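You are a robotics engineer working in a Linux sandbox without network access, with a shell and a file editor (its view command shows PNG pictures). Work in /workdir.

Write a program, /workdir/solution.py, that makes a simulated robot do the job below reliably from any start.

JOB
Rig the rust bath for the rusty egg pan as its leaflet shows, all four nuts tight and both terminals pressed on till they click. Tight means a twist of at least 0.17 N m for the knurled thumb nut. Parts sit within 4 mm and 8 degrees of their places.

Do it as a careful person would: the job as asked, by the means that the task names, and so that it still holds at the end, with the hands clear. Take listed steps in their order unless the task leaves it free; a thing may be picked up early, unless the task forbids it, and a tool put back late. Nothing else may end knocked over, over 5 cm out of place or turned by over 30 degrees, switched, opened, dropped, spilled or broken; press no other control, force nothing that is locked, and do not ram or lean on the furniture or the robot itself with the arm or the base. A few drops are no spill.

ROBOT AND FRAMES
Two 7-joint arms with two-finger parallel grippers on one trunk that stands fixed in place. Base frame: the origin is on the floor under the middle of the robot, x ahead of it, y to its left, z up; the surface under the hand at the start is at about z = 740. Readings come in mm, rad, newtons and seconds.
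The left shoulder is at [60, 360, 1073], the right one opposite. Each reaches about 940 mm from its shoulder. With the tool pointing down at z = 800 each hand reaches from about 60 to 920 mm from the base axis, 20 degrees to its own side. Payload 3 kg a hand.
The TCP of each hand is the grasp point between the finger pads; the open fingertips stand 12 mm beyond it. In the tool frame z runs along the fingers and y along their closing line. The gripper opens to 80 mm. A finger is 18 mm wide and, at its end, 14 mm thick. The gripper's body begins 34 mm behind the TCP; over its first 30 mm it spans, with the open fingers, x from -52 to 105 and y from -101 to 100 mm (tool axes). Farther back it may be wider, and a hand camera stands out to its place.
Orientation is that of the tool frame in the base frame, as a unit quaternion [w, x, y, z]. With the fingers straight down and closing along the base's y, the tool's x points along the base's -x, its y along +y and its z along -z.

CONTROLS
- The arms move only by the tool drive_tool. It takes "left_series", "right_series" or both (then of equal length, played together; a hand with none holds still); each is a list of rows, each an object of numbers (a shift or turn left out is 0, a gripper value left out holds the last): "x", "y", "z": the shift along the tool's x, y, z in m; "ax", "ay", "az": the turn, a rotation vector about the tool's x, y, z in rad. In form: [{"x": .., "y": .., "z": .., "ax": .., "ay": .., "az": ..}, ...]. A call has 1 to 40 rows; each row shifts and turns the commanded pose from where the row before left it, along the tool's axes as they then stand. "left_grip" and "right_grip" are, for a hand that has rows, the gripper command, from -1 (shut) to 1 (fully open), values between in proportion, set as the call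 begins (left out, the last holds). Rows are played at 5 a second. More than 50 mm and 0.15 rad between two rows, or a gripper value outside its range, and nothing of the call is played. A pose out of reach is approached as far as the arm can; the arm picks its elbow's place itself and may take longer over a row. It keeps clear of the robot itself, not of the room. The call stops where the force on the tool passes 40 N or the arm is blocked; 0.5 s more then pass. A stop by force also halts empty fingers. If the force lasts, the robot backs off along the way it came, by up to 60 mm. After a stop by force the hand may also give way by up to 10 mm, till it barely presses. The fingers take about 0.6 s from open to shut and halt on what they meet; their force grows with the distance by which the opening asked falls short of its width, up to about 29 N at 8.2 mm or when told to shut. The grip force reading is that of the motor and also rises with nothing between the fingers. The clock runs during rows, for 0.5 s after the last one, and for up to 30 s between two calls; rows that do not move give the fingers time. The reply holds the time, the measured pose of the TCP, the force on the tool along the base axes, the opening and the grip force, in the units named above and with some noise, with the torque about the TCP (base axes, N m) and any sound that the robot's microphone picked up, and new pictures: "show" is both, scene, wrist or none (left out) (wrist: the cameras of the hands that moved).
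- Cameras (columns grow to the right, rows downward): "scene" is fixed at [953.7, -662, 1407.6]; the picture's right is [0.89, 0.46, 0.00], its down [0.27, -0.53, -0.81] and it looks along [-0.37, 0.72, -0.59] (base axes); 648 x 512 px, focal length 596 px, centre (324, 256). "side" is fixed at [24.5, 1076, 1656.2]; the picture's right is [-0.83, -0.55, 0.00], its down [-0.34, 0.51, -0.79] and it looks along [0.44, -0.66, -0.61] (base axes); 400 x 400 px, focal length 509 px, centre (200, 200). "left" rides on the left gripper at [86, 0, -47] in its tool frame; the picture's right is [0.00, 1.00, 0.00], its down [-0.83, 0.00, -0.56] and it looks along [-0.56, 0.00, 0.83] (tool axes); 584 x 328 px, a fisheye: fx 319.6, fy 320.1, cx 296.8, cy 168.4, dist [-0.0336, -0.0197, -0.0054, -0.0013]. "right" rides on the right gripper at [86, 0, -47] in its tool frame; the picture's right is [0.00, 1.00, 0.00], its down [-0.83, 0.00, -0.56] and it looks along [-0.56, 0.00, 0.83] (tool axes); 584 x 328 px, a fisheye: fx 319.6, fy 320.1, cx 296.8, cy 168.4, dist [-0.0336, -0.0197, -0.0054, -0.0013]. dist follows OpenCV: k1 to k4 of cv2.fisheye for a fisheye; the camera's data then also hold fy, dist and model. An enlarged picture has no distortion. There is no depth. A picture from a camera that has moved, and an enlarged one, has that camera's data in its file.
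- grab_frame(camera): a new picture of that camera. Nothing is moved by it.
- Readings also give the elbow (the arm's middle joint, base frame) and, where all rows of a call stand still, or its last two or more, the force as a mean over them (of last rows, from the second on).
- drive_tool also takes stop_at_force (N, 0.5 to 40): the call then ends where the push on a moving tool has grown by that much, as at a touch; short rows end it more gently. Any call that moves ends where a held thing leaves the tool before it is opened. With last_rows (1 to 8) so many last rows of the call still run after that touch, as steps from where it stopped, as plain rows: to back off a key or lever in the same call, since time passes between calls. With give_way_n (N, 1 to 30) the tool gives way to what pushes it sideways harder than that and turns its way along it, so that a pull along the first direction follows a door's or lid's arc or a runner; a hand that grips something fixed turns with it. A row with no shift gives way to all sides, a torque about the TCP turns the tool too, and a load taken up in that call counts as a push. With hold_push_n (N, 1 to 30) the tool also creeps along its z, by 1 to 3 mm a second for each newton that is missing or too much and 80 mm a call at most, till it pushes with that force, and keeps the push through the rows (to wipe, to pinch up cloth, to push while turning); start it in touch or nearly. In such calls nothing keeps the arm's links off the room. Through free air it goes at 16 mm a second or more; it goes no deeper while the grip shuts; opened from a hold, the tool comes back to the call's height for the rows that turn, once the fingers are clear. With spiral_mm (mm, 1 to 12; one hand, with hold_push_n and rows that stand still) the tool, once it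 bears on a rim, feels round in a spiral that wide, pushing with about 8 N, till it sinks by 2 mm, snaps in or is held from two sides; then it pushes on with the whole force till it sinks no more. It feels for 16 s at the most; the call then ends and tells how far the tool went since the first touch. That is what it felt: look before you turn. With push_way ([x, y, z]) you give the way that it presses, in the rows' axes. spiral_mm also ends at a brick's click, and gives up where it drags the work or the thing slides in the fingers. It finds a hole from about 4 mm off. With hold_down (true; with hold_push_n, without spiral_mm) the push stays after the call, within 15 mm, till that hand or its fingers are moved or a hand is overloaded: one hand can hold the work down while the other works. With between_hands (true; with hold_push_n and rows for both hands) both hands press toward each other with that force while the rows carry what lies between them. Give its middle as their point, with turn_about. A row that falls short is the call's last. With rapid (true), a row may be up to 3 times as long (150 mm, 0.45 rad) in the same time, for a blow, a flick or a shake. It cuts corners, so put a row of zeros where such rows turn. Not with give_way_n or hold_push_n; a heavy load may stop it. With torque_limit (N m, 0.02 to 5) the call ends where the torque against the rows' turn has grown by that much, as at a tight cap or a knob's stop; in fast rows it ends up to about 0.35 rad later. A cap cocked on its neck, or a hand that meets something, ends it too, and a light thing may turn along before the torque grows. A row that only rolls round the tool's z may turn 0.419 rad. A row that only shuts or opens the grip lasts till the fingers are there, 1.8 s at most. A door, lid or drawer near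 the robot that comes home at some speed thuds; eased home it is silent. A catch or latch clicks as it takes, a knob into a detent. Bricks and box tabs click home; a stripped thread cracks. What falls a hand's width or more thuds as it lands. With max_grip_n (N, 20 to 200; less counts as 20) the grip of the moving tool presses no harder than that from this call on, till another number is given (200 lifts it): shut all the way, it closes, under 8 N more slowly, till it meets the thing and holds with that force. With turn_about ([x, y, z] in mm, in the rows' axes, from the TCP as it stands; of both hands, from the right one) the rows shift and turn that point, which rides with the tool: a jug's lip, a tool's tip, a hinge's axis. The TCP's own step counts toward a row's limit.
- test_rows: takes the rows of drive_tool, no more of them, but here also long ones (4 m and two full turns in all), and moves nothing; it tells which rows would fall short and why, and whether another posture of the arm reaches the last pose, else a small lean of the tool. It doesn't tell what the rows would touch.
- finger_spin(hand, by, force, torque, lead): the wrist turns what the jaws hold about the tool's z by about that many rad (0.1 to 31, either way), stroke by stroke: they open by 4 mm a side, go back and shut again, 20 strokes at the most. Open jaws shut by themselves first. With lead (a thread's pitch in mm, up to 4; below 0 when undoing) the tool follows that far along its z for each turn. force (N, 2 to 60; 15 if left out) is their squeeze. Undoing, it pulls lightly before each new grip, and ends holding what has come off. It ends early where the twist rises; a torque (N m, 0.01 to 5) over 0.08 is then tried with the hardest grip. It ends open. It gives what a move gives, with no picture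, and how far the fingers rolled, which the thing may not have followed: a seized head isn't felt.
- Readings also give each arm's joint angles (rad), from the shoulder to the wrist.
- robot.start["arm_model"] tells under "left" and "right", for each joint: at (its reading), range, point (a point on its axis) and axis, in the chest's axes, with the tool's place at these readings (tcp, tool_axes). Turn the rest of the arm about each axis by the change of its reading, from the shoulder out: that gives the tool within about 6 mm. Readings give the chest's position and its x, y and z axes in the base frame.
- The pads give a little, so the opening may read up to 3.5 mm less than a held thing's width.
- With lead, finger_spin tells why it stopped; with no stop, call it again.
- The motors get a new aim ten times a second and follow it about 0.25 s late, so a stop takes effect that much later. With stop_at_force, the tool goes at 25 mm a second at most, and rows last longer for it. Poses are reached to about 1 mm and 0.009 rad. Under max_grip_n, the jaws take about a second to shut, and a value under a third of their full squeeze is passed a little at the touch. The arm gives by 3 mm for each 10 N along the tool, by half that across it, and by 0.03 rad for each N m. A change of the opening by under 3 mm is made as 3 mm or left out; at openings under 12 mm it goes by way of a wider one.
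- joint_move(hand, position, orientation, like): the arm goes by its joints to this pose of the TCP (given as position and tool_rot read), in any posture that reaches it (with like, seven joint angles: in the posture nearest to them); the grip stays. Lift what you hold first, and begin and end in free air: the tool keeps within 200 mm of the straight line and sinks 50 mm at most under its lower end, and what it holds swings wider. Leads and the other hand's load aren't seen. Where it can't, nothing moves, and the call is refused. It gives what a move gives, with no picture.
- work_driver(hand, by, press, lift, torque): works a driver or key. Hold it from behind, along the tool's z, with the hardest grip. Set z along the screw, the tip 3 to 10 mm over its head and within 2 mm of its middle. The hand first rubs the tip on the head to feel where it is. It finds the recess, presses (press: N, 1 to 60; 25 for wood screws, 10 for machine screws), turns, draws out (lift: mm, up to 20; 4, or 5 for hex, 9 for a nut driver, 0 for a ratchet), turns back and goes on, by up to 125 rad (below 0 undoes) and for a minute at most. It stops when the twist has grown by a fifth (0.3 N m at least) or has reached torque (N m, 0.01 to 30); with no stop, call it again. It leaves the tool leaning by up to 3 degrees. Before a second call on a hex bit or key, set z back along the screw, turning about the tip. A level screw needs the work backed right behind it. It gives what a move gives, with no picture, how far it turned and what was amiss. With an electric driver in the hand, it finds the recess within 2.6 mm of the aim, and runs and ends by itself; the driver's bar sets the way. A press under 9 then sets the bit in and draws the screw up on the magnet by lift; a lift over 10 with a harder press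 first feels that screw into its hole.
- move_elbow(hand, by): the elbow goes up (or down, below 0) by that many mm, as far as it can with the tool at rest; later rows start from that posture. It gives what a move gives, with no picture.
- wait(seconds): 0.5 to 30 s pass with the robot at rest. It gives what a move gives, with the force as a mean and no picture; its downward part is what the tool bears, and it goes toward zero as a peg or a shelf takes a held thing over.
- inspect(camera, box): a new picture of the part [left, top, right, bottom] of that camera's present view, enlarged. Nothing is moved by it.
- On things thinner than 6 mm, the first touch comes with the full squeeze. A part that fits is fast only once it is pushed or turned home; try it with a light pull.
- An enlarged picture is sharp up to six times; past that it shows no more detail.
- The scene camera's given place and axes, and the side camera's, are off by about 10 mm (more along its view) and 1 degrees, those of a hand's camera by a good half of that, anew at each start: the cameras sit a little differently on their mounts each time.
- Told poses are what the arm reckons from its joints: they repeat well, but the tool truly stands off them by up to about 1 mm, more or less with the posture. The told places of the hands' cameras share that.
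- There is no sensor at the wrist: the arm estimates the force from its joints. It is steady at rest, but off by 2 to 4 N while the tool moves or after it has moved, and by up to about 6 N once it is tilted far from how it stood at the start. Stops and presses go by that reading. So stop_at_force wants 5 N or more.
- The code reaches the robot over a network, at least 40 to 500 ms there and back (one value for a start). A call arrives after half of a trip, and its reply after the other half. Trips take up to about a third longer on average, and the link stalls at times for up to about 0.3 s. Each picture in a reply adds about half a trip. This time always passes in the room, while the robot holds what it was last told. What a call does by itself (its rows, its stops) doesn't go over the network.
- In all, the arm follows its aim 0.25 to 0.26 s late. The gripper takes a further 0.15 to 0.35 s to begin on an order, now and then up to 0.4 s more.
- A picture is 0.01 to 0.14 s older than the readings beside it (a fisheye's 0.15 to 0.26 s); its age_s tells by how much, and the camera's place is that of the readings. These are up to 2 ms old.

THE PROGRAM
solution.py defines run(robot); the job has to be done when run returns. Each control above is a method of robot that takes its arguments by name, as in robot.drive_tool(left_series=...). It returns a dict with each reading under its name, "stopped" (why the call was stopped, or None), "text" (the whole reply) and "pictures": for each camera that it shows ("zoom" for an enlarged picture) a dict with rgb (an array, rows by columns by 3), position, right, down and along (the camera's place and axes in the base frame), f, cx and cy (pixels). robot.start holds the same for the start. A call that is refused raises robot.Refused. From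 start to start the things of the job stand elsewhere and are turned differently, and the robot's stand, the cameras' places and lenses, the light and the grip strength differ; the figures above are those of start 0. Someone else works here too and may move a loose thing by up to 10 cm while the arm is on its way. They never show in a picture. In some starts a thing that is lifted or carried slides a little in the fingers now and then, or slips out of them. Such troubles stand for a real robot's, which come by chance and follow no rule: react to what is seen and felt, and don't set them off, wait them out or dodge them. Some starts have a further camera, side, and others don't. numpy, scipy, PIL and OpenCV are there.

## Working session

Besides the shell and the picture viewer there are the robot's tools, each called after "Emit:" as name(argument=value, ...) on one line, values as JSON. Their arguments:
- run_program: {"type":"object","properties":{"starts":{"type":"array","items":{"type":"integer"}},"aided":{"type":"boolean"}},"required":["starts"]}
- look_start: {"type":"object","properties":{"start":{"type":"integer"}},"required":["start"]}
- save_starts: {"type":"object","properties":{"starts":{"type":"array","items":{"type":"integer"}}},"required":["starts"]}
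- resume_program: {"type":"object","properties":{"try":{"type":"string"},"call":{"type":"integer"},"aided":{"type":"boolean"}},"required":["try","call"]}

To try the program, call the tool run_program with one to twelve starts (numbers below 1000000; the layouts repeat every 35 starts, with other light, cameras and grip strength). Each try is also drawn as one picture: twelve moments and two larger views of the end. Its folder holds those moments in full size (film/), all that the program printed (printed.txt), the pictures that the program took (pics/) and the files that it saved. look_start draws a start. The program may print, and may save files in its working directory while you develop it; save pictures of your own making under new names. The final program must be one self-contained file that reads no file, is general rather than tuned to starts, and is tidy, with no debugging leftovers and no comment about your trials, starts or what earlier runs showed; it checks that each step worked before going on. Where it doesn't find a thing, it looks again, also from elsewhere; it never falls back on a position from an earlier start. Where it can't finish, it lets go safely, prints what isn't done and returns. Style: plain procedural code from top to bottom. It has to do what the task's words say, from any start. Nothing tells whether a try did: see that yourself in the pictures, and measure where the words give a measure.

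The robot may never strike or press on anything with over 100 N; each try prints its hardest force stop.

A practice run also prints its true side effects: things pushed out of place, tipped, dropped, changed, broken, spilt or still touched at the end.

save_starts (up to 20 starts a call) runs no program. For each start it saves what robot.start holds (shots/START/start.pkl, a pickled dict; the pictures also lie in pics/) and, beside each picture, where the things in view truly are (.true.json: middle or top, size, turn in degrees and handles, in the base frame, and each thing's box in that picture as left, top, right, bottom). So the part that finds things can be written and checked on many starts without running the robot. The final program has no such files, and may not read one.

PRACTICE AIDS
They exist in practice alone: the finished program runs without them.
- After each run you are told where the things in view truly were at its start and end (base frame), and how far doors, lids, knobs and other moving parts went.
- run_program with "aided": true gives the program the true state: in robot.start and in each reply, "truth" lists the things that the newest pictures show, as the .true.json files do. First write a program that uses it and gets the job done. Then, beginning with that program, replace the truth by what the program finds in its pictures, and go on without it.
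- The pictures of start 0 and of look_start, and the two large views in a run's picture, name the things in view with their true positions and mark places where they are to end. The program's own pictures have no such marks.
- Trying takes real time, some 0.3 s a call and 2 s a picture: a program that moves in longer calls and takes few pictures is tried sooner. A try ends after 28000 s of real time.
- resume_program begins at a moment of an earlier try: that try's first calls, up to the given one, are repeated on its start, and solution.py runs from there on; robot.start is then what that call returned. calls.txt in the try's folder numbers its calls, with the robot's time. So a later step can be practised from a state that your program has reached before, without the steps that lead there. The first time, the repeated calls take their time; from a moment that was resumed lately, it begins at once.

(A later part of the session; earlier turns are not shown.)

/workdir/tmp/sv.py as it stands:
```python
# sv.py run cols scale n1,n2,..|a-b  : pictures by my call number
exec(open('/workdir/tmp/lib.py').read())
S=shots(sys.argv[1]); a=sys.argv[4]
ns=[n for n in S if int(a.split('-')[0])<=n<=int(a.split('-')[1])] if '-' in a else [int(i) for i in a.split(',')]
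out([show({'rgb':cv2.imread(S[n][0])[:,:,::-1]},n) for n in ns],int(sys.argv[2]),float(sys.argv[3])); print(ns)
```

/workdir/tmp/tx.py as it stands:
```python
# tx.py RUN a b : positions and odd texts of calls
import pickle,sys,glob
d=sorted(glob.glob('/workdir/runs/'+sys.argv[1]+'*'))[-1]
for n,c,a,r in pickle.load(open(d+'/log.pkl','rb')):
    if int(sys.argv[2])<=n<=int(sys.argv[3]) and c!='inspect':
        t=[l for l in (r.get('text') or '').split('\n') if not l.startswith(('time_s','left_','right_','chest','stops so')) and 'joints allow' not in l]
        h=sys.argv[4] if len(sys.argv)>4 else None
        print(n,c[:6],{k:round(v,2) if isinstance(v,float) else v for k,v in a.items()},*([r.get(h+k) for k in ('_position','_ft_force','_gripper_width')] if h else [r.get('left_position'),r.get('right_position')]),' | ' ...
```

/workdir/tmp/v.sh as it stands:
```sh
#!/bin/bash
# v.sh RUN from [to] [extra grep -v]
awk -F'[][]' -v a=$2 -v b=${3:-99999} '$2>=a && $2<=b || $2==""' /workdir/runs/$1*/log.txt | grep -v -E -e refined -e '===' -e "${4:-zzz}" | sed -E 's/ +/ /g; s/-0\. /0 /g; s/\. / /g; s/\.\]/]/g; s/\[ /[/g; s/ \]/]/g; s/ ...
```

Emit:
run_program(starts=[35,36,37,38,39,41,42,43,44,45,46,65])

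```text
start 35: the program ran to its end; ended at 1610 s after 611 calls; force stops 0; side effects: none; picture: runs/025_start35/film.png
truly, at the start (base frame, mm): plastic screen middle [708.0, 105.0, 814.0], turned -90.0 degrees; plastic screen middle [763.0, 105.0, 814.0], turned -90.0 degrees; steel anode middle [595.0, -80.0, 825.0], turned -90.0 degrees; steel anode middle [595.0, -135.0, 825.0], turned -90.0 degrees; steel anode middle [595.0, -190.0, 825.0], turned -90.0 degrees; steel anode middle [595.0, -245.0, 825.0], turned -90.0 degrees; rusty egg pan middle [700.0, -120.0, 840.0], turned -90.0 degrees; wooden bridge middle [687.0, 380.0, 772.0], turned -90.0 degrees; short copper link middle [480.0, 380.0, 767.0], turned -90.0 degrees; short copper link middle [528.0, 380.0, 767.0], turned -90.0 degrees; long copper link middle [576.0, 380.0, 767.0], turned -90.0 degrees; copper terminal link middle [624.0, 380.0, 775.0], turned -90.0 degrees; stem thermometer middle [740.0, -43.0, 764.0], turned 96.0 degrees; knurled thumb nut middle [506.0, -169.0, 760.0], turned 155.0 degrees; knurled thumb nut middle [679.0, 64.0, 760.0], turned 8.0 degrees; knurled thumb nut middle [768.0, -119.0, 760.0], turned 79.0 degrees
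truly, at the end (base frame, mm): plastic screen middle [527.0, 105.0, 828.0], turned -90.0 degrees; plastic screen middle [593.0, 106.0, 828.0], turned -90.0 degrees; steel anode middle [618.0, 195.0, 839.0], turned -94.0 degrees; steel anode middle [502.0, 195.0, 839.0], turned -95.0 degrees; steel anode middle [618.0, 15.0, 839.0], turned -95.0 degrees; steel anode middle [502.0, 15.0, 839.0], turned -95.0 degrees; rusty egg pan middle [561.0, 105.0, 854.0], turned -90.0 degrees; wooden bridge middle [560.0, 106.0, 878.0], turned -90.0 degrees; short copper link middle [561.0, 196.0, 899.0], turned 0.0 degrees; short copper link middle [560.0, 15.0, 899.0], turned 0.0 degrees; long copper link middle [618.0, 105.0, 902.0], turned -89.0 degrees; copper terminal link middle [503.0, 106.0, 910.0], turned -90.0 degrees; stem thermometer middle [560.0, 46.0, 856.0], turned 146.0 degrees; knurled thumb nut middle [618.0, 195.0, 912.0], turned 108.0 degrees; knurled thumb nut middle [618.0, 15.0, 912.0], turned 168.0 degrees; knurled thumb nut middle [502.0, 195.0, 912.0], turned 91.0 degrees
The rust bath is rigged.

start 36: the program ran to its end; ended at 1958 s after 795 calls; force stops 0; side effects: none; picture: runs/025_start36/film.png
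truly, at the start (base frame, mm): plastic screen middle [608.0, 155.0, 814.0], turned -90.0 degrees; plastic screen middle [663.0, 155.0, 814.0], turned -90.0 degrees; steel anode middle [495.0, -30.0, 825.0], turned -90.0 degrees; steel anode middle [495.0, -85.0, 825.0], turned -90.0 degrees; steel anode middle [495.0, -140.0, 825.0], turned -90.0 degrees; steel anode middle [495.0, -195.0, 825.0], turned -90.0 degrees; rusty egg pan middle [600.0, -70.0, 840.0], turned -90.0 degrees; wooden bridge middle [587.0, 430.0, 772.0], turned -90.0 degrees; short copper link middle [380.0, 430.0, 767.0], turned -90.0 degrees; short copper link middle [428.0, 430.0, 767.0], turned -90.0 degrees; long copper link middle [476.0, 430.0, 767.0], turned -90.0 degrees; copper terminal link middle [524.0, 430.0, 775.0], turned -90.0 degrees; stem thermometer middle [507.0, -241.0, 764.0], turned -105.0 degrees; knurled thumb nut middle [666.0, -24.0, 760.0], turned 169.0 degrees; knurled thumb nut middle [557.0, -50.0, 760.0], turned 157.0 degrees; knurled thumb nut middle [446.0, -95.0, 760.0], turned 76.0 degrees
truly, at the end (base frame, mm): plastic screen middle [428.0, 155.0, 828.0], turned -90.0 degrees; plastic screen middle [493.0, 156.0, 828.0], turned -90.0 degrees; steel anode middle [518.0, 245.0, 839.0], turned -95.0 degrees; steel anode middle [402.0, 245.0, 839.0], turned -94.0 degrees; steel anode middle [518.0, 65.0, 839.0], turned -95.0 degrees; steel anode middle [402.0, 65.0, 839.0], turned -92.0 degrees; rusty egg pan middle [460.0, 155.0, 854.0], turned -90.0 degrees; wooden bridge middle [461.0, 155.0, 878.0], turned -90.0 degrees; short copper link middle [461.0, 245.0, 899.0], turned 0.0 degrees; short copper link middle [461.0, 65.0, 899.0], turned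 0.0 degrees; long copper link middle [518.0, 157.0, 902.0], turned -90.0 degrees; copper terminal link middle [403.0, 156.0, 910.0], turned -90.0 degrees; stem thermometer middle [460.0, 97.0, 856.0], turned -167.0 degrees; knurled thumb nut middle [518.0, 65.0, 912.0], turned 157.0 degrees; knurled thumb nut middle [518.0, 245.0, 912.0], turned -128.0 degrees; knurled thumb nut middle [402.0, 245.0, 912.0], turned 111.0 degrees
Trying again: the long link slipped out of the fingers.
Trying again: the black cap is no longer where it was.
Trying again: the right arm does not get to where it is wanted.
The rust bath is rigged.

start 37: the program ran to its end; ended at 1625 s after 586 calls; force stops 0; side effects: none; picture: runs/025_start37/film.png
truly, at the start (base frame, mm): plastic screen middle [658.0, 105.0, 814.0], turned -90.0 degrees; plastic screen middle [713.0, 105.0, 814.0], turned -90.0 degrees; steel anode middle [545.0, -80.0, 825.0], turned -90.0 degrees; steel anode middle [545.0, -135.0, 825.0], turned -90.0 degrees; steel anode middle [545.0, -190.0, 825.0], turned -90.0 degrees; steel anode middle [545.0, -245.0, 825.0], turned -90.0 degrees; rusty egg pan middle [650.0, -120.0, 840.0], turned -90.0 degrees; wooden bridge middle [637.0, 380.0, 772.0], turned -90.0 degrees; short copper link middle [430.0, 380.0, 767.0], turned -90.0 degrees; short copper link middle [478.0, 380.0, 767.0], turned -90.0 degrees; long copper link middle [526.0, 380.0, 767.0], turned -90.0 degrees; copper terminal link middle [574.0, 380.0, 775.0], turned -90.0 degrees; stem thermometer middle [696.0, -120.0, 764.0], turned 23.0 degrees; knurled thumb nut middle [651.0, -284.0, 760.0], turned 114.0 degrees; knurled thumb nut middle [511.0, -113.0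, 760.0], turned 2.0 degrees; knurled thumb nut middle [601.0, -130.0, 760.0], turned -31.0 degrees
truly, at the end (base frame, mm): plastic screen middle [478.0, 105.0, 828.0], turned -90.0 degrees; plastic screen middle [543.0, 104.0, 828.0], turned -90.0 degrees; steel anode middle [568.0, 195.0, 839.0], turned -95.0 degrees; steel anode middle [452.0, 195.0, 839.0], turned -94.0 degrees; steel anode middle [568.0, 15.0, 839.0], turned -95.0 degrees; steel anode middle [452.0, 15.0, 839.0], turned -94.0 degrees; rusty egg pan middle [511.0, 105.0, 854.0], turned -90.0 degrees; wooden bridge middle [510.0, 104.0, 878.0], turned -90.0 degrees; short copper link middle [510.0, 194.0, 899.0], turned 0.0 degrees; short copper link middle [511.0, 15.0, 899.0], turned 0.0 degrees; long copper link middle [568.0, 106.0, 902.0], turned -90.0 degrees; copper terminal link middle [453.0, 106.0, 910.0], turned -90.0 degrees; stem thermometer middle [510.0, 45.0, 856.0], turned 175.0 degrees; knurled thumb nut middle [568.0, 195.0, 912.0], turned -142.0 degrees; knurled thumb nut middle [452.0, 15.0, 912.0], turned 16.0 degrees; knurled thumb nut middle [568.0, 15.0, 912.0], turned 29.0 degrees
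The rust bath is rigged.

start 38: the program ran to its end; ended at 994 s after 498 calls; force stops 1, the hardest at 50 N; side effects: none; picture: runs/025_start38/film.png
truly, at the start (base frame, mm): plastic screen middle [658.0, 155.0, 814.0], turned -90.0 degrees; plastic screen middle [713.0, 155.0, 814.0], turned -90.0 degrees; steel anode middle [545.0, -30.0, 825.0], turned -90.0 degrees; steel anode middle [545.0, -85.0, 825.0], turned -90.0 degrees; steel anode middle [545.0, -140.0, 825.0], turned -90.0 degrees; steel anode middle [545.0, -195.0, 825.0], turned -90.0 degrees; rusty egg pan middle [650.0, -70.0, 840.0], turned -90.0 degrees; wooden bridge middle [637.0, 430.0, 772.0], turned -90.0 degrees; short copper link middle [430.0, 430.0, 767.0], turned -90.0 degrees; short copper link middle [478.0, 430.0, 767.0], turned -90.0 degrees; long copper link middle [526.0, 430.0, 767.0], turned -90.0 degrees; copper terminal link middle [574.0, 430.0, 775.0], turned -90.0 degrees; stem thermometer middle [719.0, -240.0, 764.0], turned 99.0 degrees; knurled thumb nut middle [477.0, -185.0, 760.0], turned 90.0 degrees; knurled thumb nut middle [591.0, -114.0, 760.0], turned -40.0 degrees; knurled thumb nut middle [628.0, -185.0, 760.0], turned 89.0 degrees
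truly, at the end (base frame, mm): plastic screen middle [477.0, 154.0, 828.0], turned -90.0 degrees; plastic screen middle [542.0, 154.0, 828.0], turned -90.0 degrees; steel anode middle [568.0, 245.0, 839.0], turned -90.0 degrees; steel anode middle [452.0, 245.0, 839.0], turned -90.0 degrees; steel anode middle [567.0, 66.0, 839.0], turned -90.0 degrees; steel anode middle [452.0, 65.0, 839.0], turned -90.0 degrees; rusty egg pan middle [510.0, 155.0, 854.0], turned -90.0 degrees; wooden bridge middle [510.0, 154.0, 878.0], turned -90.0 degrees; short copper link middle [430.0, 430.0, 767.0], turned -90.0 degrees; short copper link middle [478.0, 430.0, 767.0], turned -90.0 degrees; long copper link middle [526.0, 430.0, 767.0], turned -90.0 degrees; copper terminal link middle [574.0, 430.0, 775.0], turned -90.0 degrees; stem thermometer middle [719.0, -240.0, 764.0], turned 99.0 degrees; knurled thumb nut middle [477.0, -185.0, 760.0], turned 90.0 degrees; knurled thumb nut middle [591.0, -114.0, 760.0], turned -40.0 degrees; knurled thumb nut middle [628.0, -185.0, 760.0], turned 89.0 degrees
Trying again: the right hand cannot get at the thermometer.
Trying again: the right hand cannot get at the thermometer.
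Trying again: the right hand cannot get at the thermometer.
Trying again: the right hand cannot get at the thermometer.
Trying again: the right hand cannot get at the thermometer.
Trying again: the right hand cannot get at the thermometer.
Trying again: the right hand cannot get at the thermometer.
Stopping: the thermometer could not be fitted.
Not done: thermometer, short link 1, short link 2, long link, terminal link, nut 1, nut 2, nut 3, nut 4, black cap, red cap

start 39: the program ran to its end; ended at 1925 s after 1070 calls; force stops 2, the hardest at 50 N; side effects: rb anode1 on the floor; picture: runs/025_start39/film.png
truly, at the start (base frame, mm): plastic screen middle [608.0, 55.0, 814.0], turned -90.0 degrees; plastic screen middle [663.0, 55.0, 814.0], turned -90.0 degrees; steel anode middle [495.0, -130.0, 825.0], turned -90.0 degrees; steel anode middle [495.0, -185.0, 825.0], turned -90.0 degrees; steel anode middle [495.0, -240.0, 825.0], turned -90.0 degrees; steel anode middle [495.0, -295.0, 825.0], turned -90.0 degrees; rusty egg pan middle [600.0, -170.0, 840.0], turned -90.0 degrees; wooden bridge middle [587.0, 330.0, 772.0], turned -90.0 degrees; short copper link middle [380.0, 330.0, 767.0], turned -90.0 degrees; short copper link middle [428.0, 330.0, 767.0], turned -90.0 degrees; long copper link middle [476.0, 330.0, 767.0], turned -90.0 degrees; copper terminal link middle [524.0, 330.0, 775.0], turned -90.0 degrees; stem thermometer middle [653.0, -305.0, 764.0], turned -43.0 degrees; knurled thumb nut middle [536.0, -103.0, 760.0], turned -104.0 degrees; knurled thumb nut middle [429.0, -199.0, 760.0], turned -156.0 degrees; knurled thumb nut middle [405.0, -360.0, 760.0], turned 73.0 degrees
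truly, at the end (base frame, mm): plastic screen middle [426.0, 55.0, 828.0], turned -90.0 degrees; plastic screen middle [493.0, 55.0, 828.0], turned -90.0 degrees; steel anode middle [518.0, 145.0, 839.0], turned -90.0 degrees; steel anode middle [304.0, 134.0, 7.0], turned -20.0 degrees; steel anode middle [495.0, -240.0, 825.0], turned -90.0 degrees; steel anode middle [495.0, -295.0, 825.0], turned -90.0 degrees; rusty egg pan middle [460.0, 55.0, 854.0], turned -90.0 degrees; wooden bridge middle [587.0, 330.0, 772.0], turned -90.0 degrees; short copper link middle [380.0, 330.0, 767.0], turned -90.0 degrees; short copper link middle [428.0, 330.0, 767.0], turned -90.0 degrees; long copper link middle [476.0, 330.0, 767.0], turned -90.0 degrees; copper terminal link middle [524.0, 330.0, 775.0], turned -90.0 degrees; stem thermometer middle [653.0, -305.0, 764.0], turned -43.0 degrees; knurled thumb nut middle [536.0, -103.0, 760.0], turned -104.0 degrees; knurled thumb nut middle [429.0, -199.0, 760.0], turned -156.0 degrees; knurled thumb nut middle [405.0, -360.0, 760.0], turned 73.0 degrees
Trying again: the screen 1 slipped out of the fingers.
Trying again: the right hand was stopped on its way.
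Trying again: the anode 2 was not found.
Trying again: the anode 2 was not found.
Trying again: the anode 2 was not found.
Trying again: the anode 2 was not found.
Trying again: the anode 2 was not found.
Trying again: the anode 2 was not found.
Stopping: the anode 2 could not be fitted.
Not done: anode 2, anode 3, anode 4, bridge, thermometer, short link 1, short link 2, long link, terminal link, nut 1, nut 2, nut 3, nut 4, black cap, red cap

start 41: the program ran to its end; ended at 1961 s after 668 calls; force stops 0; side effects: none; picture: runs/025_start41/film.png
truly, at the start (base frame, mm): plastic screen middle [608.0, 155.0, 814.0], turned -90.0 degrees; plastic screen middle [663.0, 155.0, 814.0], turned -90.0 degrees; steel anode middle [495.0, -30.0, 825.0], turned -90.0 degrees; steel anode middle [495.0, -85.0, 825.0], turned -90.0 degrees; steel anode middle [495.0, -140.0, 825.0], turned -90.0 degrees; steel anode middle [495.0, -195.0, 825.0], turned -90.0 degrees; rusty egg pan middle [600.0, -70.0, 840.0], turned -90.0 degrees; wooden bridge middle [587.0, 430.0, 772.0], turned -90.0 degrees; short copper link middle [380.0, 430.0, 767.0], turned -90.0 degrees; short copper link middle [428.0, 430.0, 767.0], turned -90.0 degrees; long copper link middle [476.0, 430.0, 767.0], turned -90.0 degrees; copper terminal link middle [524.0, 430.0, 775.0], turned -90.0 degrees; stem thermometer middle [541.0, -278.0, 780.0], turned 22.0 degrees; knurled thumb nut middle [543.0, -183.0, 760.0], turned 180.0 degrees; knurled thumb nut middle [358.0, -58.0, 760.0], turned 50.0 degrees; knurled thumb nut middle [445.0, -258.0, 760.0], turned -51.0 degrees
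truly, at the end (base frame, mm): plastic screen middle [428.0, 155.0, 828.0], turned -90.0 degrees; plastic screen middle [494.0, 155.0, 828.0], turned -90.0 degrees; steel anode middle [518.0, 245.0, 839.0], turned -95.0 degrees; steel anode middle [402.0, 245.0, 839.0], turned -95.0 degrees; steel anode middle [518.0, 65.0, 839.0], turned -95.0 degrees; steel anode middle [402.0, 65.0, 839.0], turned -93.0 degrees; rusty egg pan middle [461.0, 155.0, 854.0], turned -90.0 degrees; wooden bridge middle [461.0, 154.0, 878.0], turned -90.0 degrees; short copper link middle [460.0, 245.0, 899.0], turned -1.0 degrees; short copper link middle [460.0, 64.0, 899.0], turned 0.0 degrees; long copper link middle [519.0, 156.0, 902.0], turned -90.0 degrees; copper terminal link middle [402.0, 155.0, 910.0], turned -90.0 degrees; stem thermometer middle [461.0, 95.0, 856.0], turned -125.0 degrees; knurled thumb nut middle [518.0, 245.0, 912.0], turned 38.0 degrees; knurled thumb nut middle [518.0, 65.0, 912.0], turned 21.0 degrees; knurled thumb nut middle [402.0, 245.0, 912.0], turned -91.0 degrees
Trying again: the right hand cannot get at the black cap.
Trying again: the right hand cannot get at the black cap.
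Trying again: the right hand cannot get at the black cap.
Trying again: the right hand cannot get at the black cap.
Trying again: the right hand cannot get at the black cap.
Trying again: the right hand cannot get at the black cap.
Trying again: the right hand cannot get at the black cap.
Stopping: the black cap could not be fitted.
Not done: black cap, red cap

start 42: the program ran to its end; ended at 2011 s after 737 calls; force stops 0; side effects: none; picture: runs/025_start42/film.png
truly, at the start (base frame, mm): plastic screen middle [608.0, 155.0, 814.0], turned -90.0 degrees; plastic screen middle [663.0, 155.0, 814.0], turned -90.0 degrees; steel anode middle [495.0, -30.0, 825.0], turned -90.0 degrees; steel anode middle [495.0, -85.0, 825.0], turned -90.0 degrees; steel anode middle [495.0, -140.0, 825.0], turned -90.0 degrees; steel anode middle [495.0, -195.0, 825.0], turned -90.0 degrees; rusty egg pan middle [600.0, -70.0, 840.0], turned -90.0 degrees; wooden bridge middle [587.0, 430.0, 772.0], turned -90.0 degrees; short copper link middle [380.0, 430.0, 767.0], turned -90.0 degrees; short copper link middle [428.0, 430.0, 767.0], turned -90.0 degrees; long copper link middle [476.0, 430.0, 767.0], turned -90.0 degrees; copper terminal link middle [524.0, 430.0, 775.0], turned -90.0 degrees; stem thermometer middle [388.0, -252.0, 764.0], turned -153.0 degrees; knurled thumb nut middle [334.0, 207.0, 751.0], turned -148.0 degrees; knurled thumb nut middle [675.0, -7.0, 760.0], turned 6.0 degrees; knurled thumb nut middle [552.0, -138.0, 760.0], turned -81.0 degrees
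truly, at the end (base frame, mm): plastic screen middle [427.0, 155.0, 828.0], turned -90.0 degrees; plastic screen middle [493.0, 156.0, 828.0], turned -90.0 degrees; steel anode middle [518.0, 245.0, 839.0], turned -94.0 degrees; steel anode middle [402.0, 245.0, 839.0], turned -95.0 degrees; steel anode middle [518.0, 65.0, 839.0], turned -95.0 degrees; steel anode middle [402.0, 65.0, 839.0], turned -94.0 degrees; rusty egg pan middle [461.0, 155.0, 854.0], turned -90.0 degrees; wooden bridge middle [461.0, 156.0, 878.0], turned -90.0 degrees; short copper link middle [460.0, 245.0, 899.0], turned 0.0 degrees; short copper link middle [460.0, 66.0, 899.0], turned 1.0 degrees; long copper link middle [519.0, 156.0, 902.0], turned -90.0 degrees; copper terminal link middle [403.0, 154.0, 910.0], turned -90.0 degrees; stem thermometer middle [462.0, 98.0, 856.0], turned -97.0 degrees; knurled thumb nut middle [402.0, 65.0, 912.0], turned -154.0 degrees; knurled thumb nut middle [518.0, 65.0, 912.0], turned 1.0 degrees; knurled thumb nut middle [402.0, 245.0, 912.0], turned -43.0 degrees
The rust bath is rigged.

start 43: the program ran to its end; ended at 2194 s after 679 calls; force stops 0; side effects: none; picture: runs/025_start43/film.png
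truly, at the start (base frame, mm): plastic screen middle [658.0, 5.0, 814.0], turned -90.0 degrees; plastic screen middle [713.0, 5.0, 814.0], turned -90.0 degrees; steel anode middle [545.0, -180.0, 825.0], turned -90.0 degrees; steel anode middle [545.0, -235.0, 825.0], turned -90.0 degrees; steel anode middle [545.0, -290.0, 825.0], turned -90.0 degrees; steel anode middle [545.0, -345.0, 825.0], turned -90.0 degrees; rusty egg pan middle [650.0, -220.0, 840.0], turned -90.0 degrees; wooden bridge middle [637.0, 280.0, 772.0], turned -90.0 degrees; short copper link middle [430.0, 280.0, 767.0], turned -90.0 degrees; short copper link middle [478.0, 280.0, 767.0], turned -90.0 degrees; long copper link middle [526.0, 280.0, 767.0], turned -90.0 degrees; copper terminal link middle [574.0, 280.0, 775.0], turned -90.0 degrees; stem thermometer middle [449.0, -241.0, 764.0], turned -128.0 degrees; knurled thumb nut middle [513.0, -327.0, 760.0], turned -93.0 degrees; knurled thumb nut middle [476.0, -372.0, 760.0], turned 95.0 degrees; knurled thumb nut middle [464.0, -331.0, 760.0], turned -77.0 degrees
truly, at the end (base frame, mm): plastic screen middle [476.0, 4.0, 828.0], turned -90.0 degrees; plastic screen middle [543.0, 5.0, 828.0], turned -90.0 degrees; steel anode middle [568.0, 95.0, 839.0], turned -95.0 degrees; steel anode middle [452.0, 95.0, 839.0], turned -95.0 degrees; steel anode middle [567.0, -85.0, 839.0], turned -95.0 degrees; steel anode middle [451.0, -85.0, 839.0], turned -90.0 degrees; rusty egg pan middle [510.0, 5.0, 854.0], turned -90.0 degrees; wooden bridge middle [509.0, 5.0, 878.0], turned -90.0 degrees; short copper link middle [510.0, 94.0, 899.0], turned 0.0 degrees; short copper link middle [509.0, -85.0, 899.0], turned 1.0 degrees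; long copper link middle [567.0, 6.0, 902.0], turned -90.0 degrees; copper terminal link middle [452.0, 6.0, 910.0], turned -90.0 degrees; stem thermometer middle [509.0, -53.0, 856.0], turned 153.0 degrees; knurled thumb nut middle [513.0, -327.0, 760.0], turned -93.0 degrees; knurled thumb nut middle [614.0, -102.0, 760.0], turned 127.0 degrees; knurled thumb nut middle [568.0, 95.0, 912.0], turned 77.0 degrees
Trying again: the screen 1 slipped out of the fingers.
Trying again: the anode 4 slipped out of the fingers.
Trying again: the nut 1 is no longer where it was.
Trying again: the nut 3 slipped out of the fingers.
Trying again: the nut 3 does not sit fast on its seat.
Trying again: the nut 3 does not sit fast on its seat.
Trying again: the right hand cannot get at the nut 3.
Trying again: the right hand cannot get at the nut 3.
Trying again: the right hand cannot get at the nut 3.
Trying again: the right hand cannot get at the nut 3.
Stopping: the nut 3 could not be fitted.
Not done: nut 3, nut 4, black cap, red cap

start 44: the program ran to its end; ended at 1581 s after 587 calls; force stops 0; side effects: none; picture: runs/025_start44/film.png
truly, at the start (base frame, mm): plastic screen middle [608.0, 105.0, 814.0], turned -90.0 degrees; plastic screen middle [663.0, 105.0, 814.0], turned -90.0 degrees; steel anode middle [495.0, -80.0, 825.0], turned -90.0 degrees; steel anode middle [495.0, -135.0, 825.0], turned -90.0 degrees; steel anode middle [495.0, -190.0, 825.0], turned -90.0 degrees; steel anode middle [495.0, -245.0, 825.0], turned -90.0 degrees; rusty egg pan middle [600.0, -120.0, 840.0], turned -90.0 degrees; wooden bridge middle [587.0, 380.0, 772.0], turned -90.0 degrees; short copper link middle [380.0, 380.0, 767.0], turned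 -90.0 degrees; short copper link middle [428.0, 380.0, 767.0], turned -90.0 degrees; long copper link middle [476.0, 380.0, 767.0], turned -90.0 degrees; copper terminal link middle [524.0, 380.0, 775.0], turned -90.0 degrees; stem thermometer middle [631.0, -37.0, 764.0], turned 134.0 degrees; knurled thumb nut middle [413.0, -67.0, 760.0], turned 38.0 degrees; knurled thumb nut middle [375.0, -300.0, 760.0], turned -177.0 degrees; knurled thumb nut middle [408.0, -149.0, 760.0], turned -9.0 degrees
truly, at the end (base frame, mm): plastic screen middle [428.0, 105.0, 828.0], turned -90.0 degrees; plastic screen middle [492.0, 104.0, 828.0], turned -90.0 degrees; steel anode middle [518.0, 195.0, 839.0], turned -95.0 degrees; steel anode middle [402.0, 195.0, 839.0], turned -95.0 degrees; steel anode middle [518.0, 15.0, 839.0], turned -95.0 degrees; steel anode middle [402.0, 15.0, 839.0], turned -94.0 degrees; rusty egg pan middle [461.0, 105.0, 854.0], turned -90.0 degrees; wooden bridge middle [461.0, 104.0, 878.0], turned -90.0 degrees; short copper link middle [461.0, 194.0, 899.0], turned 0.0 degrees; short copper link middle [459.0, 14.0, 899.0], turned 0.0 degrees; long copper link middle [518.0, 105.0, 902.0], turned -89.0 degrees; copper terminal link middle [402.0, 106.0, 910.0], turned -91.0 degrees; stem thermometer middle [460.0, 44.0, 856.0], turned 91.0 degrees; knurled thumb nut middle [402.0, 195.0, 912.0], turned 30.0 degrees; knurled thumb nut middle [518.0, 195.0, 912.0], turned -163.0 degrees; knurled thumb nut middle [518.0, 15.0, 912.0], turned -29.0 degrees
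The rust bath is rigged.

start 45: the program ran to its end; ended at 1772 s after 704 calls; force stops 0; side effects: none; picture: runs/025_start45/film.png
truly, at the start (base frame, mm): plastic screen middle [708.0, 55.0, 814.0], turned -90.0 degrees; plastic screen middle [763.0, 55.0, 814.0], turned -90.0 degrees; steel anode middle [595.0, -130.0, 825.0], turned -90.0 degrees; steel anode middle [595.0, -185.0, 825.0], turned -90.0 degrees; steel anode middle [595.0, -240.0, 825.0], turned -90.0 degrees; steel anode middle [595.0, -295.0, 825.0], turned -90.0 degrees; rusty egg pan middle [700.0, -170.0, 840.0], turned -90.0 degrees; wooden bridge middle [687.0, 330.0, 772.0], turned -90.0 degrees; short copper link middle [480.0, 330.0, 767.0], turned -90.0 degrees; short copper link middle [528.0, 330.0, 767.0], turned -90.0 degrees; long copper link middle [576.0, 330.0, 767.0], turned -90.0 degrees; copper terminal link middle [624.0, 330.0, 775.0], turned -90.0 degrees; stem thermometer middle [602.0, -330.0, 764.0], turned 98.0 degrees; knurled thumb nut middle [645.0, -150.0, 760.0], turned -79.0 degrees; knurled thumb nut middle [431.0, -228.0, 752.0], turned -93.0 degrees; knurled thumb nut middle [655.0, -269.0, 760.0], turned 167.0 degrees
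truly, at the end (base frame, mm): plastic screen middle [527.0, 56.0, 828.0], turned -90.0 degrees; plastic screen middle [593.0, 55.0, 828.0], turned -90.0 degrees; steel anode middle [618.0, 145.0, 839.0], turned -95.0 degrees; steel anode middle [502.0, 145.0, 839.0], turned -95.0 degrees; steel anode middle [618.0, -35.0, 839.0], turned -95.0 degrees; steel anode middle [502.0, -35.0, 839.0], turned -95.0 degrees; rusty egg pan middle [561.0, 55.0, 854.0], turned -90.0 degrees; wooden bridge middle [560.0, 55.0, 878.0], turned -90.0 degrees; short copper link middle [560.0, 145.0, 899.0], turned -1.0 degrees; short copper link middle [561.0, -35.0, 899.0], turned 1.0 degrees; long copper link middle [617.0, 56.0, 902.0], turned -90.0 degrees; copper terminal link middle [503.0, 56.0, 910.0], turned -90.0 degrees; stem thermometer middle [561.0, -4.0, 856.0], turned -46.0 degrees; knurled thumb nut middle [502.0, 145.0, 912.0], turned -15.0 degrees; knurled thumb nut middle [618.0, -35.0, 912.0], turned 120.0 degrees; knurled thumb nut middle [618.0, 145.0, 912.0], turned 18.0 degrees
Trying again: the screen 2 slipped out of the fingers.
Trying again: the black cap is no longer where it was.
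The rust bath is rigged.

start 46: the program ran to its end; ended at 626 s after 325 calls; force stops 0; side effects: none; picture: runs/025_start46/film.png
truly, at the start (base frame, mm): plastic screen middle [708.0, 55.0, 814.0], turned -90.0 degrees; plastic screen middle [763.0, 55.0, 814.0], turned -90.0 degrees; steel anode middle [595.0, -130.0, 825.0], turned -90.0 degrees; steel anode middle [595.0, -185.0, 825.0], turned -90.0 degrees; steel anode middle [595.0, -240.0, 825.0], turned -90.0 degrees; steel anode middle [595.0, -295.0, 825.0], turned -90.0 degrees; rusty egg pan middle [700.0, -170.0, 840.0], turned -90.0 degrees; wooden bridge middle [687.0, 330.0, 772.0], turned -90.0 degrees; short copper link middle [480.0, 330.0, 767.0], turned -90.0 degrees; short copper link middle [528.0, 330.0, 767.0], turned -90.0 degrees; long copper link middle [576.0, 330.0, 767.0], turned -90.0 degrees; copper terminal link middle [624.0, 330.0, 775.0], turned -90.0 degrees; stem thermometer middle [677.0, -84.0, 764.0], turned -23.0 degrees; knurled thumb nut middle [621.0, -342.0, 760.0], turned -100.0 degrees; knurled thumb nut middle [647.0, -161.0, 760.0], turned -109.0 degrees; knurled thumb nut middle [761.0, -248.0, 760.0], turned 1.0 degrees
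truly, at the end (base frame, mm): plastic screen middle [527.0, 55.0, 828.0], turned -90.0 degrees; plastic screen middle [593.0, 55.0, 828.0], turned -90.0 degrees; steel anode middle [618.0, 145.0, 839.0], turned -90.0 degrees; steel anode middle [503.0, 145.0, 839.0], turned -90.0 degrees; steel anode middle [618.0, -35.0, 839.0], turned -90.0 degrees; steel anode middle [502.0, -35.0, 839.0], turned -90.0 degrees; rusty egg pan middle [560.0, 55.0, 854.0], turned -90.0 degrees; wooden bridge middle [560.0, 55.0, 878.0], turned -89.0 degrees; short copper link middle [480.0, 330.0, 767.0], turned -90.0 degrees; short copper link middle [528.0, 330.0, 767.0], turned -90.0 degrees; long copper link middle [576.0, 330.0, 767.0], turned -90.0 degrees; copper terminal link middle [624.0, 330.0, 775.0], turned -90.0 degrees; stem thermometer middle [677.0, -84.0, 764.0], turned -23.0 degrees; knurled thumb nut middle [621.0, -342.0, 760.0], turned -100.0 degrees; knurled thumb nut middle [647.0, -161.0, 760.0], turned -109.0 degrees; knurled thumb nut middle [761.0, -248.0, 760.0], turned 1.0 degrees
Trying again: the right hand cannot get at the thermometer.
Trying again: the right hand cannot get at the thermometer.
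Trying again: the right hand cannot get at the thermometer.
Trying again: the right hand cannot get at the thermometer.
Trying again: the right hand cannot get at the thermometer.
Trying again: the right hand cannot get at the thermometer.
Trying again: the right hand cannot get at the thermometer.
Stopping: the thermometer could not be fitted.
Not done: thermometer, short link 1, short link 2, long link, terminal link, nut 1, nut 2, nut 3, nut 4, black cap, red cap

start 65: the program ran to its end; ended at 389 s after 270 calls; force stops 0; side effects: none; picture: runs/025_start65/film.png
truly, at the start (base frame, mm): plastic screen middle [708.0, 205.0, 814.0], turned -90.0 degrees; plastic screen middle [763.0, 205.0, 814.0], turned -90.0 degrees; steel anode middle [595.0, 20.0, 825.0], turned -90.0 degrees; steel anode middle [595.0, -35.0, 825.0], turned -90.0 degrees; steel anode middle [595.0, -90.0, 825.0], turned -90.0 degrees; steel anode middle [595.0, -145.0, 825.0], turned -90.0 degrees; rusty egg pan middle [700.0, -20.0, 840.0], turned -90.0 degrees; wooden bridge middle [687.0, 480.0, 772.0], turned -90.0 degrees; short copper link middle [480.0, 480.0, 767.0], turned -90.0 degrees; short copper link middle [528.0, 480.0, 767.0], turned -90.0 degrees; long copper link middle [576.0, 480.0, 767.0], turned -90.0 degrees; copper terminal link middle [624.0, 480.0, 775.0], turned -90.0 degrees; stem thermometer middle [743.0, -85.0, 764.0], turned 35.0 degrees; knurled thumb nut middle [510.0, 50.0, 760.0], turned 74.0 degrees; knurled thumb nut middle [740.0, -17.0, 760.0], turned 86.0 degrees; knurled thumb nut middle [659.0, -81.0, 760.0], turned 159.0 degrees
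truly, at the end (base frame, mm): plastic screen middle [527.0, 205.0, 828.0], turned -90.0 degrees; plastic screen middle [593.0, 206.0, 828.0], turned -90.0 degrees; steel anode middle [577.0, 9.0, 855.0], turned -89.0 degrees; steel anode middle [595.0, -35.0, 825.0], turned -90.0 degrees; steel anode middle [595.0, -90.0, 825.0], turned -90.0 degrees; steel anode middle [595.0, -145.0, 825.0], turned -90.0 degrees; rusty egg pan middle [560.0, 205.0, 854.0], turned -90.0 degrees; wooden bridge middle [687.0, 480.0, 772.0], turned -90.0 degrees; short copper link middle [480.0, 480.0, 767.0], turned -90.0 degrees; short copper link middle [528.0, 480.0, 767.0], turned -90.0 degrees; long copper link middle [576.0, 480.0, 767.0], turned -90.0 degrees; copper terminal link middle [624.0, 480.0, 775.0], turned -90.0 degrees; stem thermometer middle [743.0, -85.0, 764.0], turned 35.0 degrees; knurled thumb nut middle [510.0, 50.0, 760.0], turned 74.0 degrees; knurled thumb nut middle [740.0, -17.0, 760.0], turned 86.0 degrees; knurled thumb nut middle [659.0, -81.0, 760.0], turned 159.0 degrees
Trying again: the anode 1 does not go down onto its seat.
Trying again: the anode 1 does not go down onto its seat.
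Stopping: the left arm does not get to where it is wanted.
Not done: anode 1, anode 2, anode 3, anode 4, bridge, thermometer, short link 1, short link 2, long link, terminal link, nut 1, nut 2, nut 3, nut 4, black cap, red cap
```

```bash
cd /workdir; W=210 tmp/v.sh 025_start39 108 145 | head -24; echo; W=200 tmp/v.sh 025_start65 82 135 | head -40
```

```text
[108] > stopped in row 3 (left hand): touch
[110] gauge: screen 2 q=0.59 [31.8 -1 15.9] [-0.6 0.1 -0.4] d=[-0.3 0.1 0.1] [0 -0.5 0] [-0.3 0.4 0] [0 0 0] [-0.3 0.3 0] [0 0 0]
[110] let go screen 2 [32.1 -1.5 15.8] [-0.6 0.1 -0.4] lean 0 w 3.1 F [-1.0, -1.2, 3.1]
[114] fasten: screen 2 q=0.73 [34 0.5 13.5] [0.3 -0.2 0.2] d=[1 0.5 -0.5] [0.3 -0.2 0.2] [-0.1 0.8 -0.3] [0 0 0.1] [-0.5 0.2 0.3] [0 0 0]
[114] --- advance anode 1 t 171.3
[119] check_rack: anode 1 q=0.64 [35.6 -185 0] [0.1 -0.5 0.3] d=[0.6 0 0] [0.1 -0.5 0.3]
[122] grasp: anode 1 q=0.72 [35.1 -185.4 -0.1] [0.1 -0.7 0.3] d=[-0.5 -0.3 0] [0 -0.2 0]
[128] gauge: anode 1 q=0.60 [58.5 90.5 132.2] [-0.2 0 0] d=[0.8 0 0.5] [0.1 0 0] [0.9 0.9 0.5] [0 0 0] [-0.2 -0.5 0.3] [0 0 -0]
[133] gauge: anode 1 q=0.74 [60 90.2 13.2] [-0.2 -0.7 -0.1] d=[-0.9 0 0.7] [0 -0.8 0] [-0.1 0.7 0.2] [0 0 -0] [-0.4 -0.4 0.1] [0 0 -0.1]
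[133] let go anode 1 [60.1 89.5 13] [-0.2 -0.7 -0.1] lean 0 w 14.0 F [0.4, 1.4, 5.7]
[137] fasten: anode 1 q=0.48 [57.9 90 13.8] [0 -0.2 0] d=[-0.1 0 -0.2] [0 -0.2 0] [0.1 0.5 0.5] [0 0 -0] [0.1 -0.3 0.3] [0 0 0]
[137] --- advance anode 2 t 202.4
[140] check_rack: anode 2 q=0.49 [34.8 -240.2 0] [0.2 -0.1 0.3] d=[-0.2 -0.2 0] [0.2 -0.1 0.3]
[143] grasp: anode 2 q=0.62 [34.3 -240.1 0] [0.2 -0.3 0.2] d=[-0.5 0.1 0] [0 -0.2 0]

[83] gauge: screen 2 q=0.62 [33 0.6 132.2] [-0.2 0.2 0] d=[0.5 0.4 1.3] [0 -0.2 0.1] [0.2 0.7 0.4] [0 0 -0.1] [0.3 0.3 -0.1] [0 0 -0.1]
[88] gauge: screen 2 q=0.72 [34.7 0.7 11.8] [-0.5 -0.1 -0.2] d=[0.8 -0.1 0.6] [0 -0.3 0] [0.6 0.7 -0.5] [0 0 0] [0.2 0.2 0] [0 0 -0.1]
[88] let go screen 2 [34.1 0.1 12.3] [-0.5 -0.1 -0.2] lean 0 w 2.9 F [0.6, 1.1, 5.4]
[92] fasten: screen 2 q=0.98 [31.2 0.9 14.1] [0 0.6 0.2] d=[-1.8 0.9 0.1] [0 0.6 0.2] [0.4 1 0.6] [0 0 -0] [0.3 0.3 -0.1] [0 0 -0.1]
[92] --- advance anode 1 t 152.9
[99] check_rack: anode 1 q=0.61 [35.1 -186.3 0] [0.4 -0.6 0.4] d=[0.1 -1.3 0] [0.4 -0.6 0.4]
[102] grasp: anode 1 q=0.73 [35.3 -187.7 0] [0.4 -0.5 0.4] d=[0.2 -1.5 0] [0 0.1 0]
[110] gauge: anode 1 q=0.58 [53.2 89.7 134.2] [-0.2 0.7 0.1] d=[2.3 -0.4 -0.7] [0.1 0.7 0] [-0.2 0.2 0.1] [0 0 0.1] [0.2 0 0.3] [0 0 -0]
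[113] gauge: anode 1 q=0.56 [57.7 90.7 127.8] [0.2 0.1 0.1] d=[0.1 0 0] [-0.1 -0.3 0] [-0.2 0.5 0] [0 0 0.1] [0.4 0.2 0.4] [0 0 -0]
[115] > stopped in row 7 (left hand): touch
[117] gauge: anode 1 q=0.57 [57 87.8 116.8] [-0.1 0.5 0] d=[-0.1 0.2 0] [-0.1 0.3 0] [-0.3 -0.2 0] [0 0 0] [0.4 0 0.4] [0 0 -0]
[120] gauge: anode 1 q=0.59 [57.2 89.3 128.5] [0.2 0.3 0] d=[0.4 0 0] [0 0.1 0] [-0.2 0 0.1] [0 0 0] [0.4 0.1 0.4] [0 0 -0]
[122] > stopped in row 7 (left hand): touch
[124] gauge: anode 1 q=0.54 [56.3 88.5 118] [-0.2 0.6 0] d=[0.6 0.1 -0.5] [0 0.8 0] [-0.2 -0.1 0] [0 0 0] [0.3 0.1 0.4] [0 0 -0]
[129] follow_tank [1.6 1.4 0] [0 0 0.2]
[132] gauge: anode 1 q=0.54 [59.5 91.6 133.7] [0.2 -0.2 -0.3] d=[0.8 0.1 -0.9] [0 -0.2 0] [0.6 -0.3 0.3] [0 0 -0.1] [-0.1 0.1 0] [0 0 -0]
[134] > stopped in row 6 (left hand): touch
```

```bash
cd /workdir && W=230 tmp/v.sh 025_start39 144 175 | head -16; python3 tmp/tx.py 025_start39 144 160 right | cut -c1-220; echo; W=200 tmp/v.sh 025_start65 135 300 'gauge' | head -30; python3 tmp/sv.py 025_start65 4 0.6 109,110,112,113,116,117,123,124
```

```text
[149] gauge: anode 2 q=0.62 [-57.3 90.3 133.5] [0.3 0.3 0] d=[-1.1 0 0.5] [0.1 0.4 0] [0 0.4 0.5] [0 0 0.1] [-0.7 -0.1 0.4] [0 0 -0.1]
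[151] > stopped in row 22 (right hand): touch
[153] gauge: anode 2 q=0.43 [-57.2 90.3 42.5] [-0.2 0 -0.1] d=[-0.2 0.1 0] [0 -0.1 0] [0.1 0.2 0] [0 0 -0] [-0.7 -0.1 -0.1] [0 0 0]
[156] gauge: anode 2 q=0.57 [-57.4 90 126.7] [-0.1 0.4 0] d=[-0.3 0.2 0.6] [-0.1 0.4 0] [-0.1 -0.1 0.1] [0 0 0.1] [-0.9 -0.2 0.3] [0 0 -0]
[158] > stopped in row 23 (right hand): touch
[160] gauge: anode 2 q=0.51 [-58.3 90.3 42.3] [0.4 0.2 -0.1] d=[-0.1 -0.2 0] [0 0.2 0] [0.2 0 0.2] [0 0 -0] [-0.7 -0.2 0] [0 0 0]
[165] follow_tank [0 0 0] [0 0 0]
[168] gauge: anode 2 q=0.30 [-57 93.2 143.5] [0.3 -0.1 0.7] d=[-1.4 0 0.5] [-0.1 0.5 0] [-0.1 0.7 0.6] [0 0 0] [-0.7 0 0.4] [0 0 -0.1]
[170] > stopped in row 2 (right hand): the force on the tool passed its limit at 48 N (the readings are from after the stop); the commanded pose is now the measured one
[172] gauge: anode 2 q=0.29 [-53.8 94.1 136.4] [0.8 -1.4 0.5] d=[-0.1 -0.1 0.4] [0 -0.7 0] [0.1 0.4 -0.1] [0 0 0] [-0.9 -0.1 0.4] [0 0 -0.1]
[175] gauge: anode 2 q=0.29 [-53.6 94.1 136] [0.6 -2 0.7] d=[0.9 0 0.5] [0.1 -0.4 0] [-0.1 0 0.1] [0 0 0] [-0.8 -0.1 0.3] [0 0 -0.1]
144 drive_ {'stop_at_force': 10} [495.3, -184.6, 878.4] [-0.4, 1.6, 0.3] 33.6 
145 drive_ {'right_grip': -1.0} [495.3, -184.6, 878.4] [-0.3, 1.8, 0.3] 14.0 
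146 drive_ {} [494.6, -184.7, 923.0] [0.2, 2.0, -2.0] 4.5 
147 drive_ {} [403.0, 145.1, 1011.9] [1.6, 1.8, -2.3] 4.5 
150 drive_ {} [402.1, 145.6, 1006.7] [0.1, 1.7, -1.6] 4.5 
151 drive_ {'stop_at_force': 8} [402.1, 146.0, 921.4] [0.8, 1.2, -1.1] 4.5 stopped in row 22 (right hand): touch
154 drive_ {} [402.7, 145.7, 1006.2] [0.5, 1.4, -1.9] 4.5 
157 drive_ {} [402.4, 145.5, 1006.8] [0.3, 1.2, -2.0] 4.5 
158 drive_ {'stop_at_force': 14} [401.0, 145.1, 921.7] [0.0, 0.9, -1.7] 4.5 stopped in row 23 (right hand): touch

[141] > stopped in row 25 (left hand): touch
[151] > stopped in row 7 (left hand): touch
[158] follow_tank [1.1 0.5 0] [0 0 -0.3]
[158] TROUBLE the anode 1 does not go down onto its seat
[164] > stopped in row 4 (left hand): touch
[167] > stopped in row 4 (left hand): touch
[171] > stopped in row 4 (left hand): touch
[171] let go anode 1 [31.9 -186.9 2.2] [0.5 -0.5 0.3] lean 3 w 14.0 F [-1.8, 2.3, 1.1]
[173] --- advance anode 1 t 260.1
[176] check_rack: anode 1 q=0.62 [35.2 -185.7 0] [0.4 -0.5 0.3] d=[0.2 -0.7 0] [0.4 -0.5 0.3]
[179] grasp: anode 1 q=0.80 [35.4 -186.8 0] [0.3 -0.4 0.4] d=[0.2 -1 0] [-0.1 0 0.1]
[187] > stopped in row 6 (left hand): touch
[194] > stopped in row 25 (left hand): touch
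[201] follow_tank [2.3 1.4 0] [0 0 0.3]
[206] > stopped in row 6 (left hand): touch
[213] > stopped in row 6 (left hand): touch
[220] > stopped in row 6 (left hand): touch
[227] follow_tank [2.3 1.4 0] [0 0 0.3]
[227] TROUBLE the anode 1 does not go down onto its seat
[233] > stopped in row 4 (left hand): touch
[236] > stopped in row 4 (left hand): touch
[239] > stopped in row 3 (left hand): touch
[242] > stopped in row 4 (left hand): touch
[245] > stopped in row 4 (left hand): touch
[248] > stopped in row 3 (left hand): touch
[251] > stopped in row 4 (left hand): touch
[254] > stopped in row 4 (left hand): touch
[257] > stopped in row 3 (left hand): touch
[260] > stopped in row 4 (left hand): touch
[263] > stopped in row 4 (left hand): touch
[109, 110, 112, 113, 116, 117, 123, 124]
```

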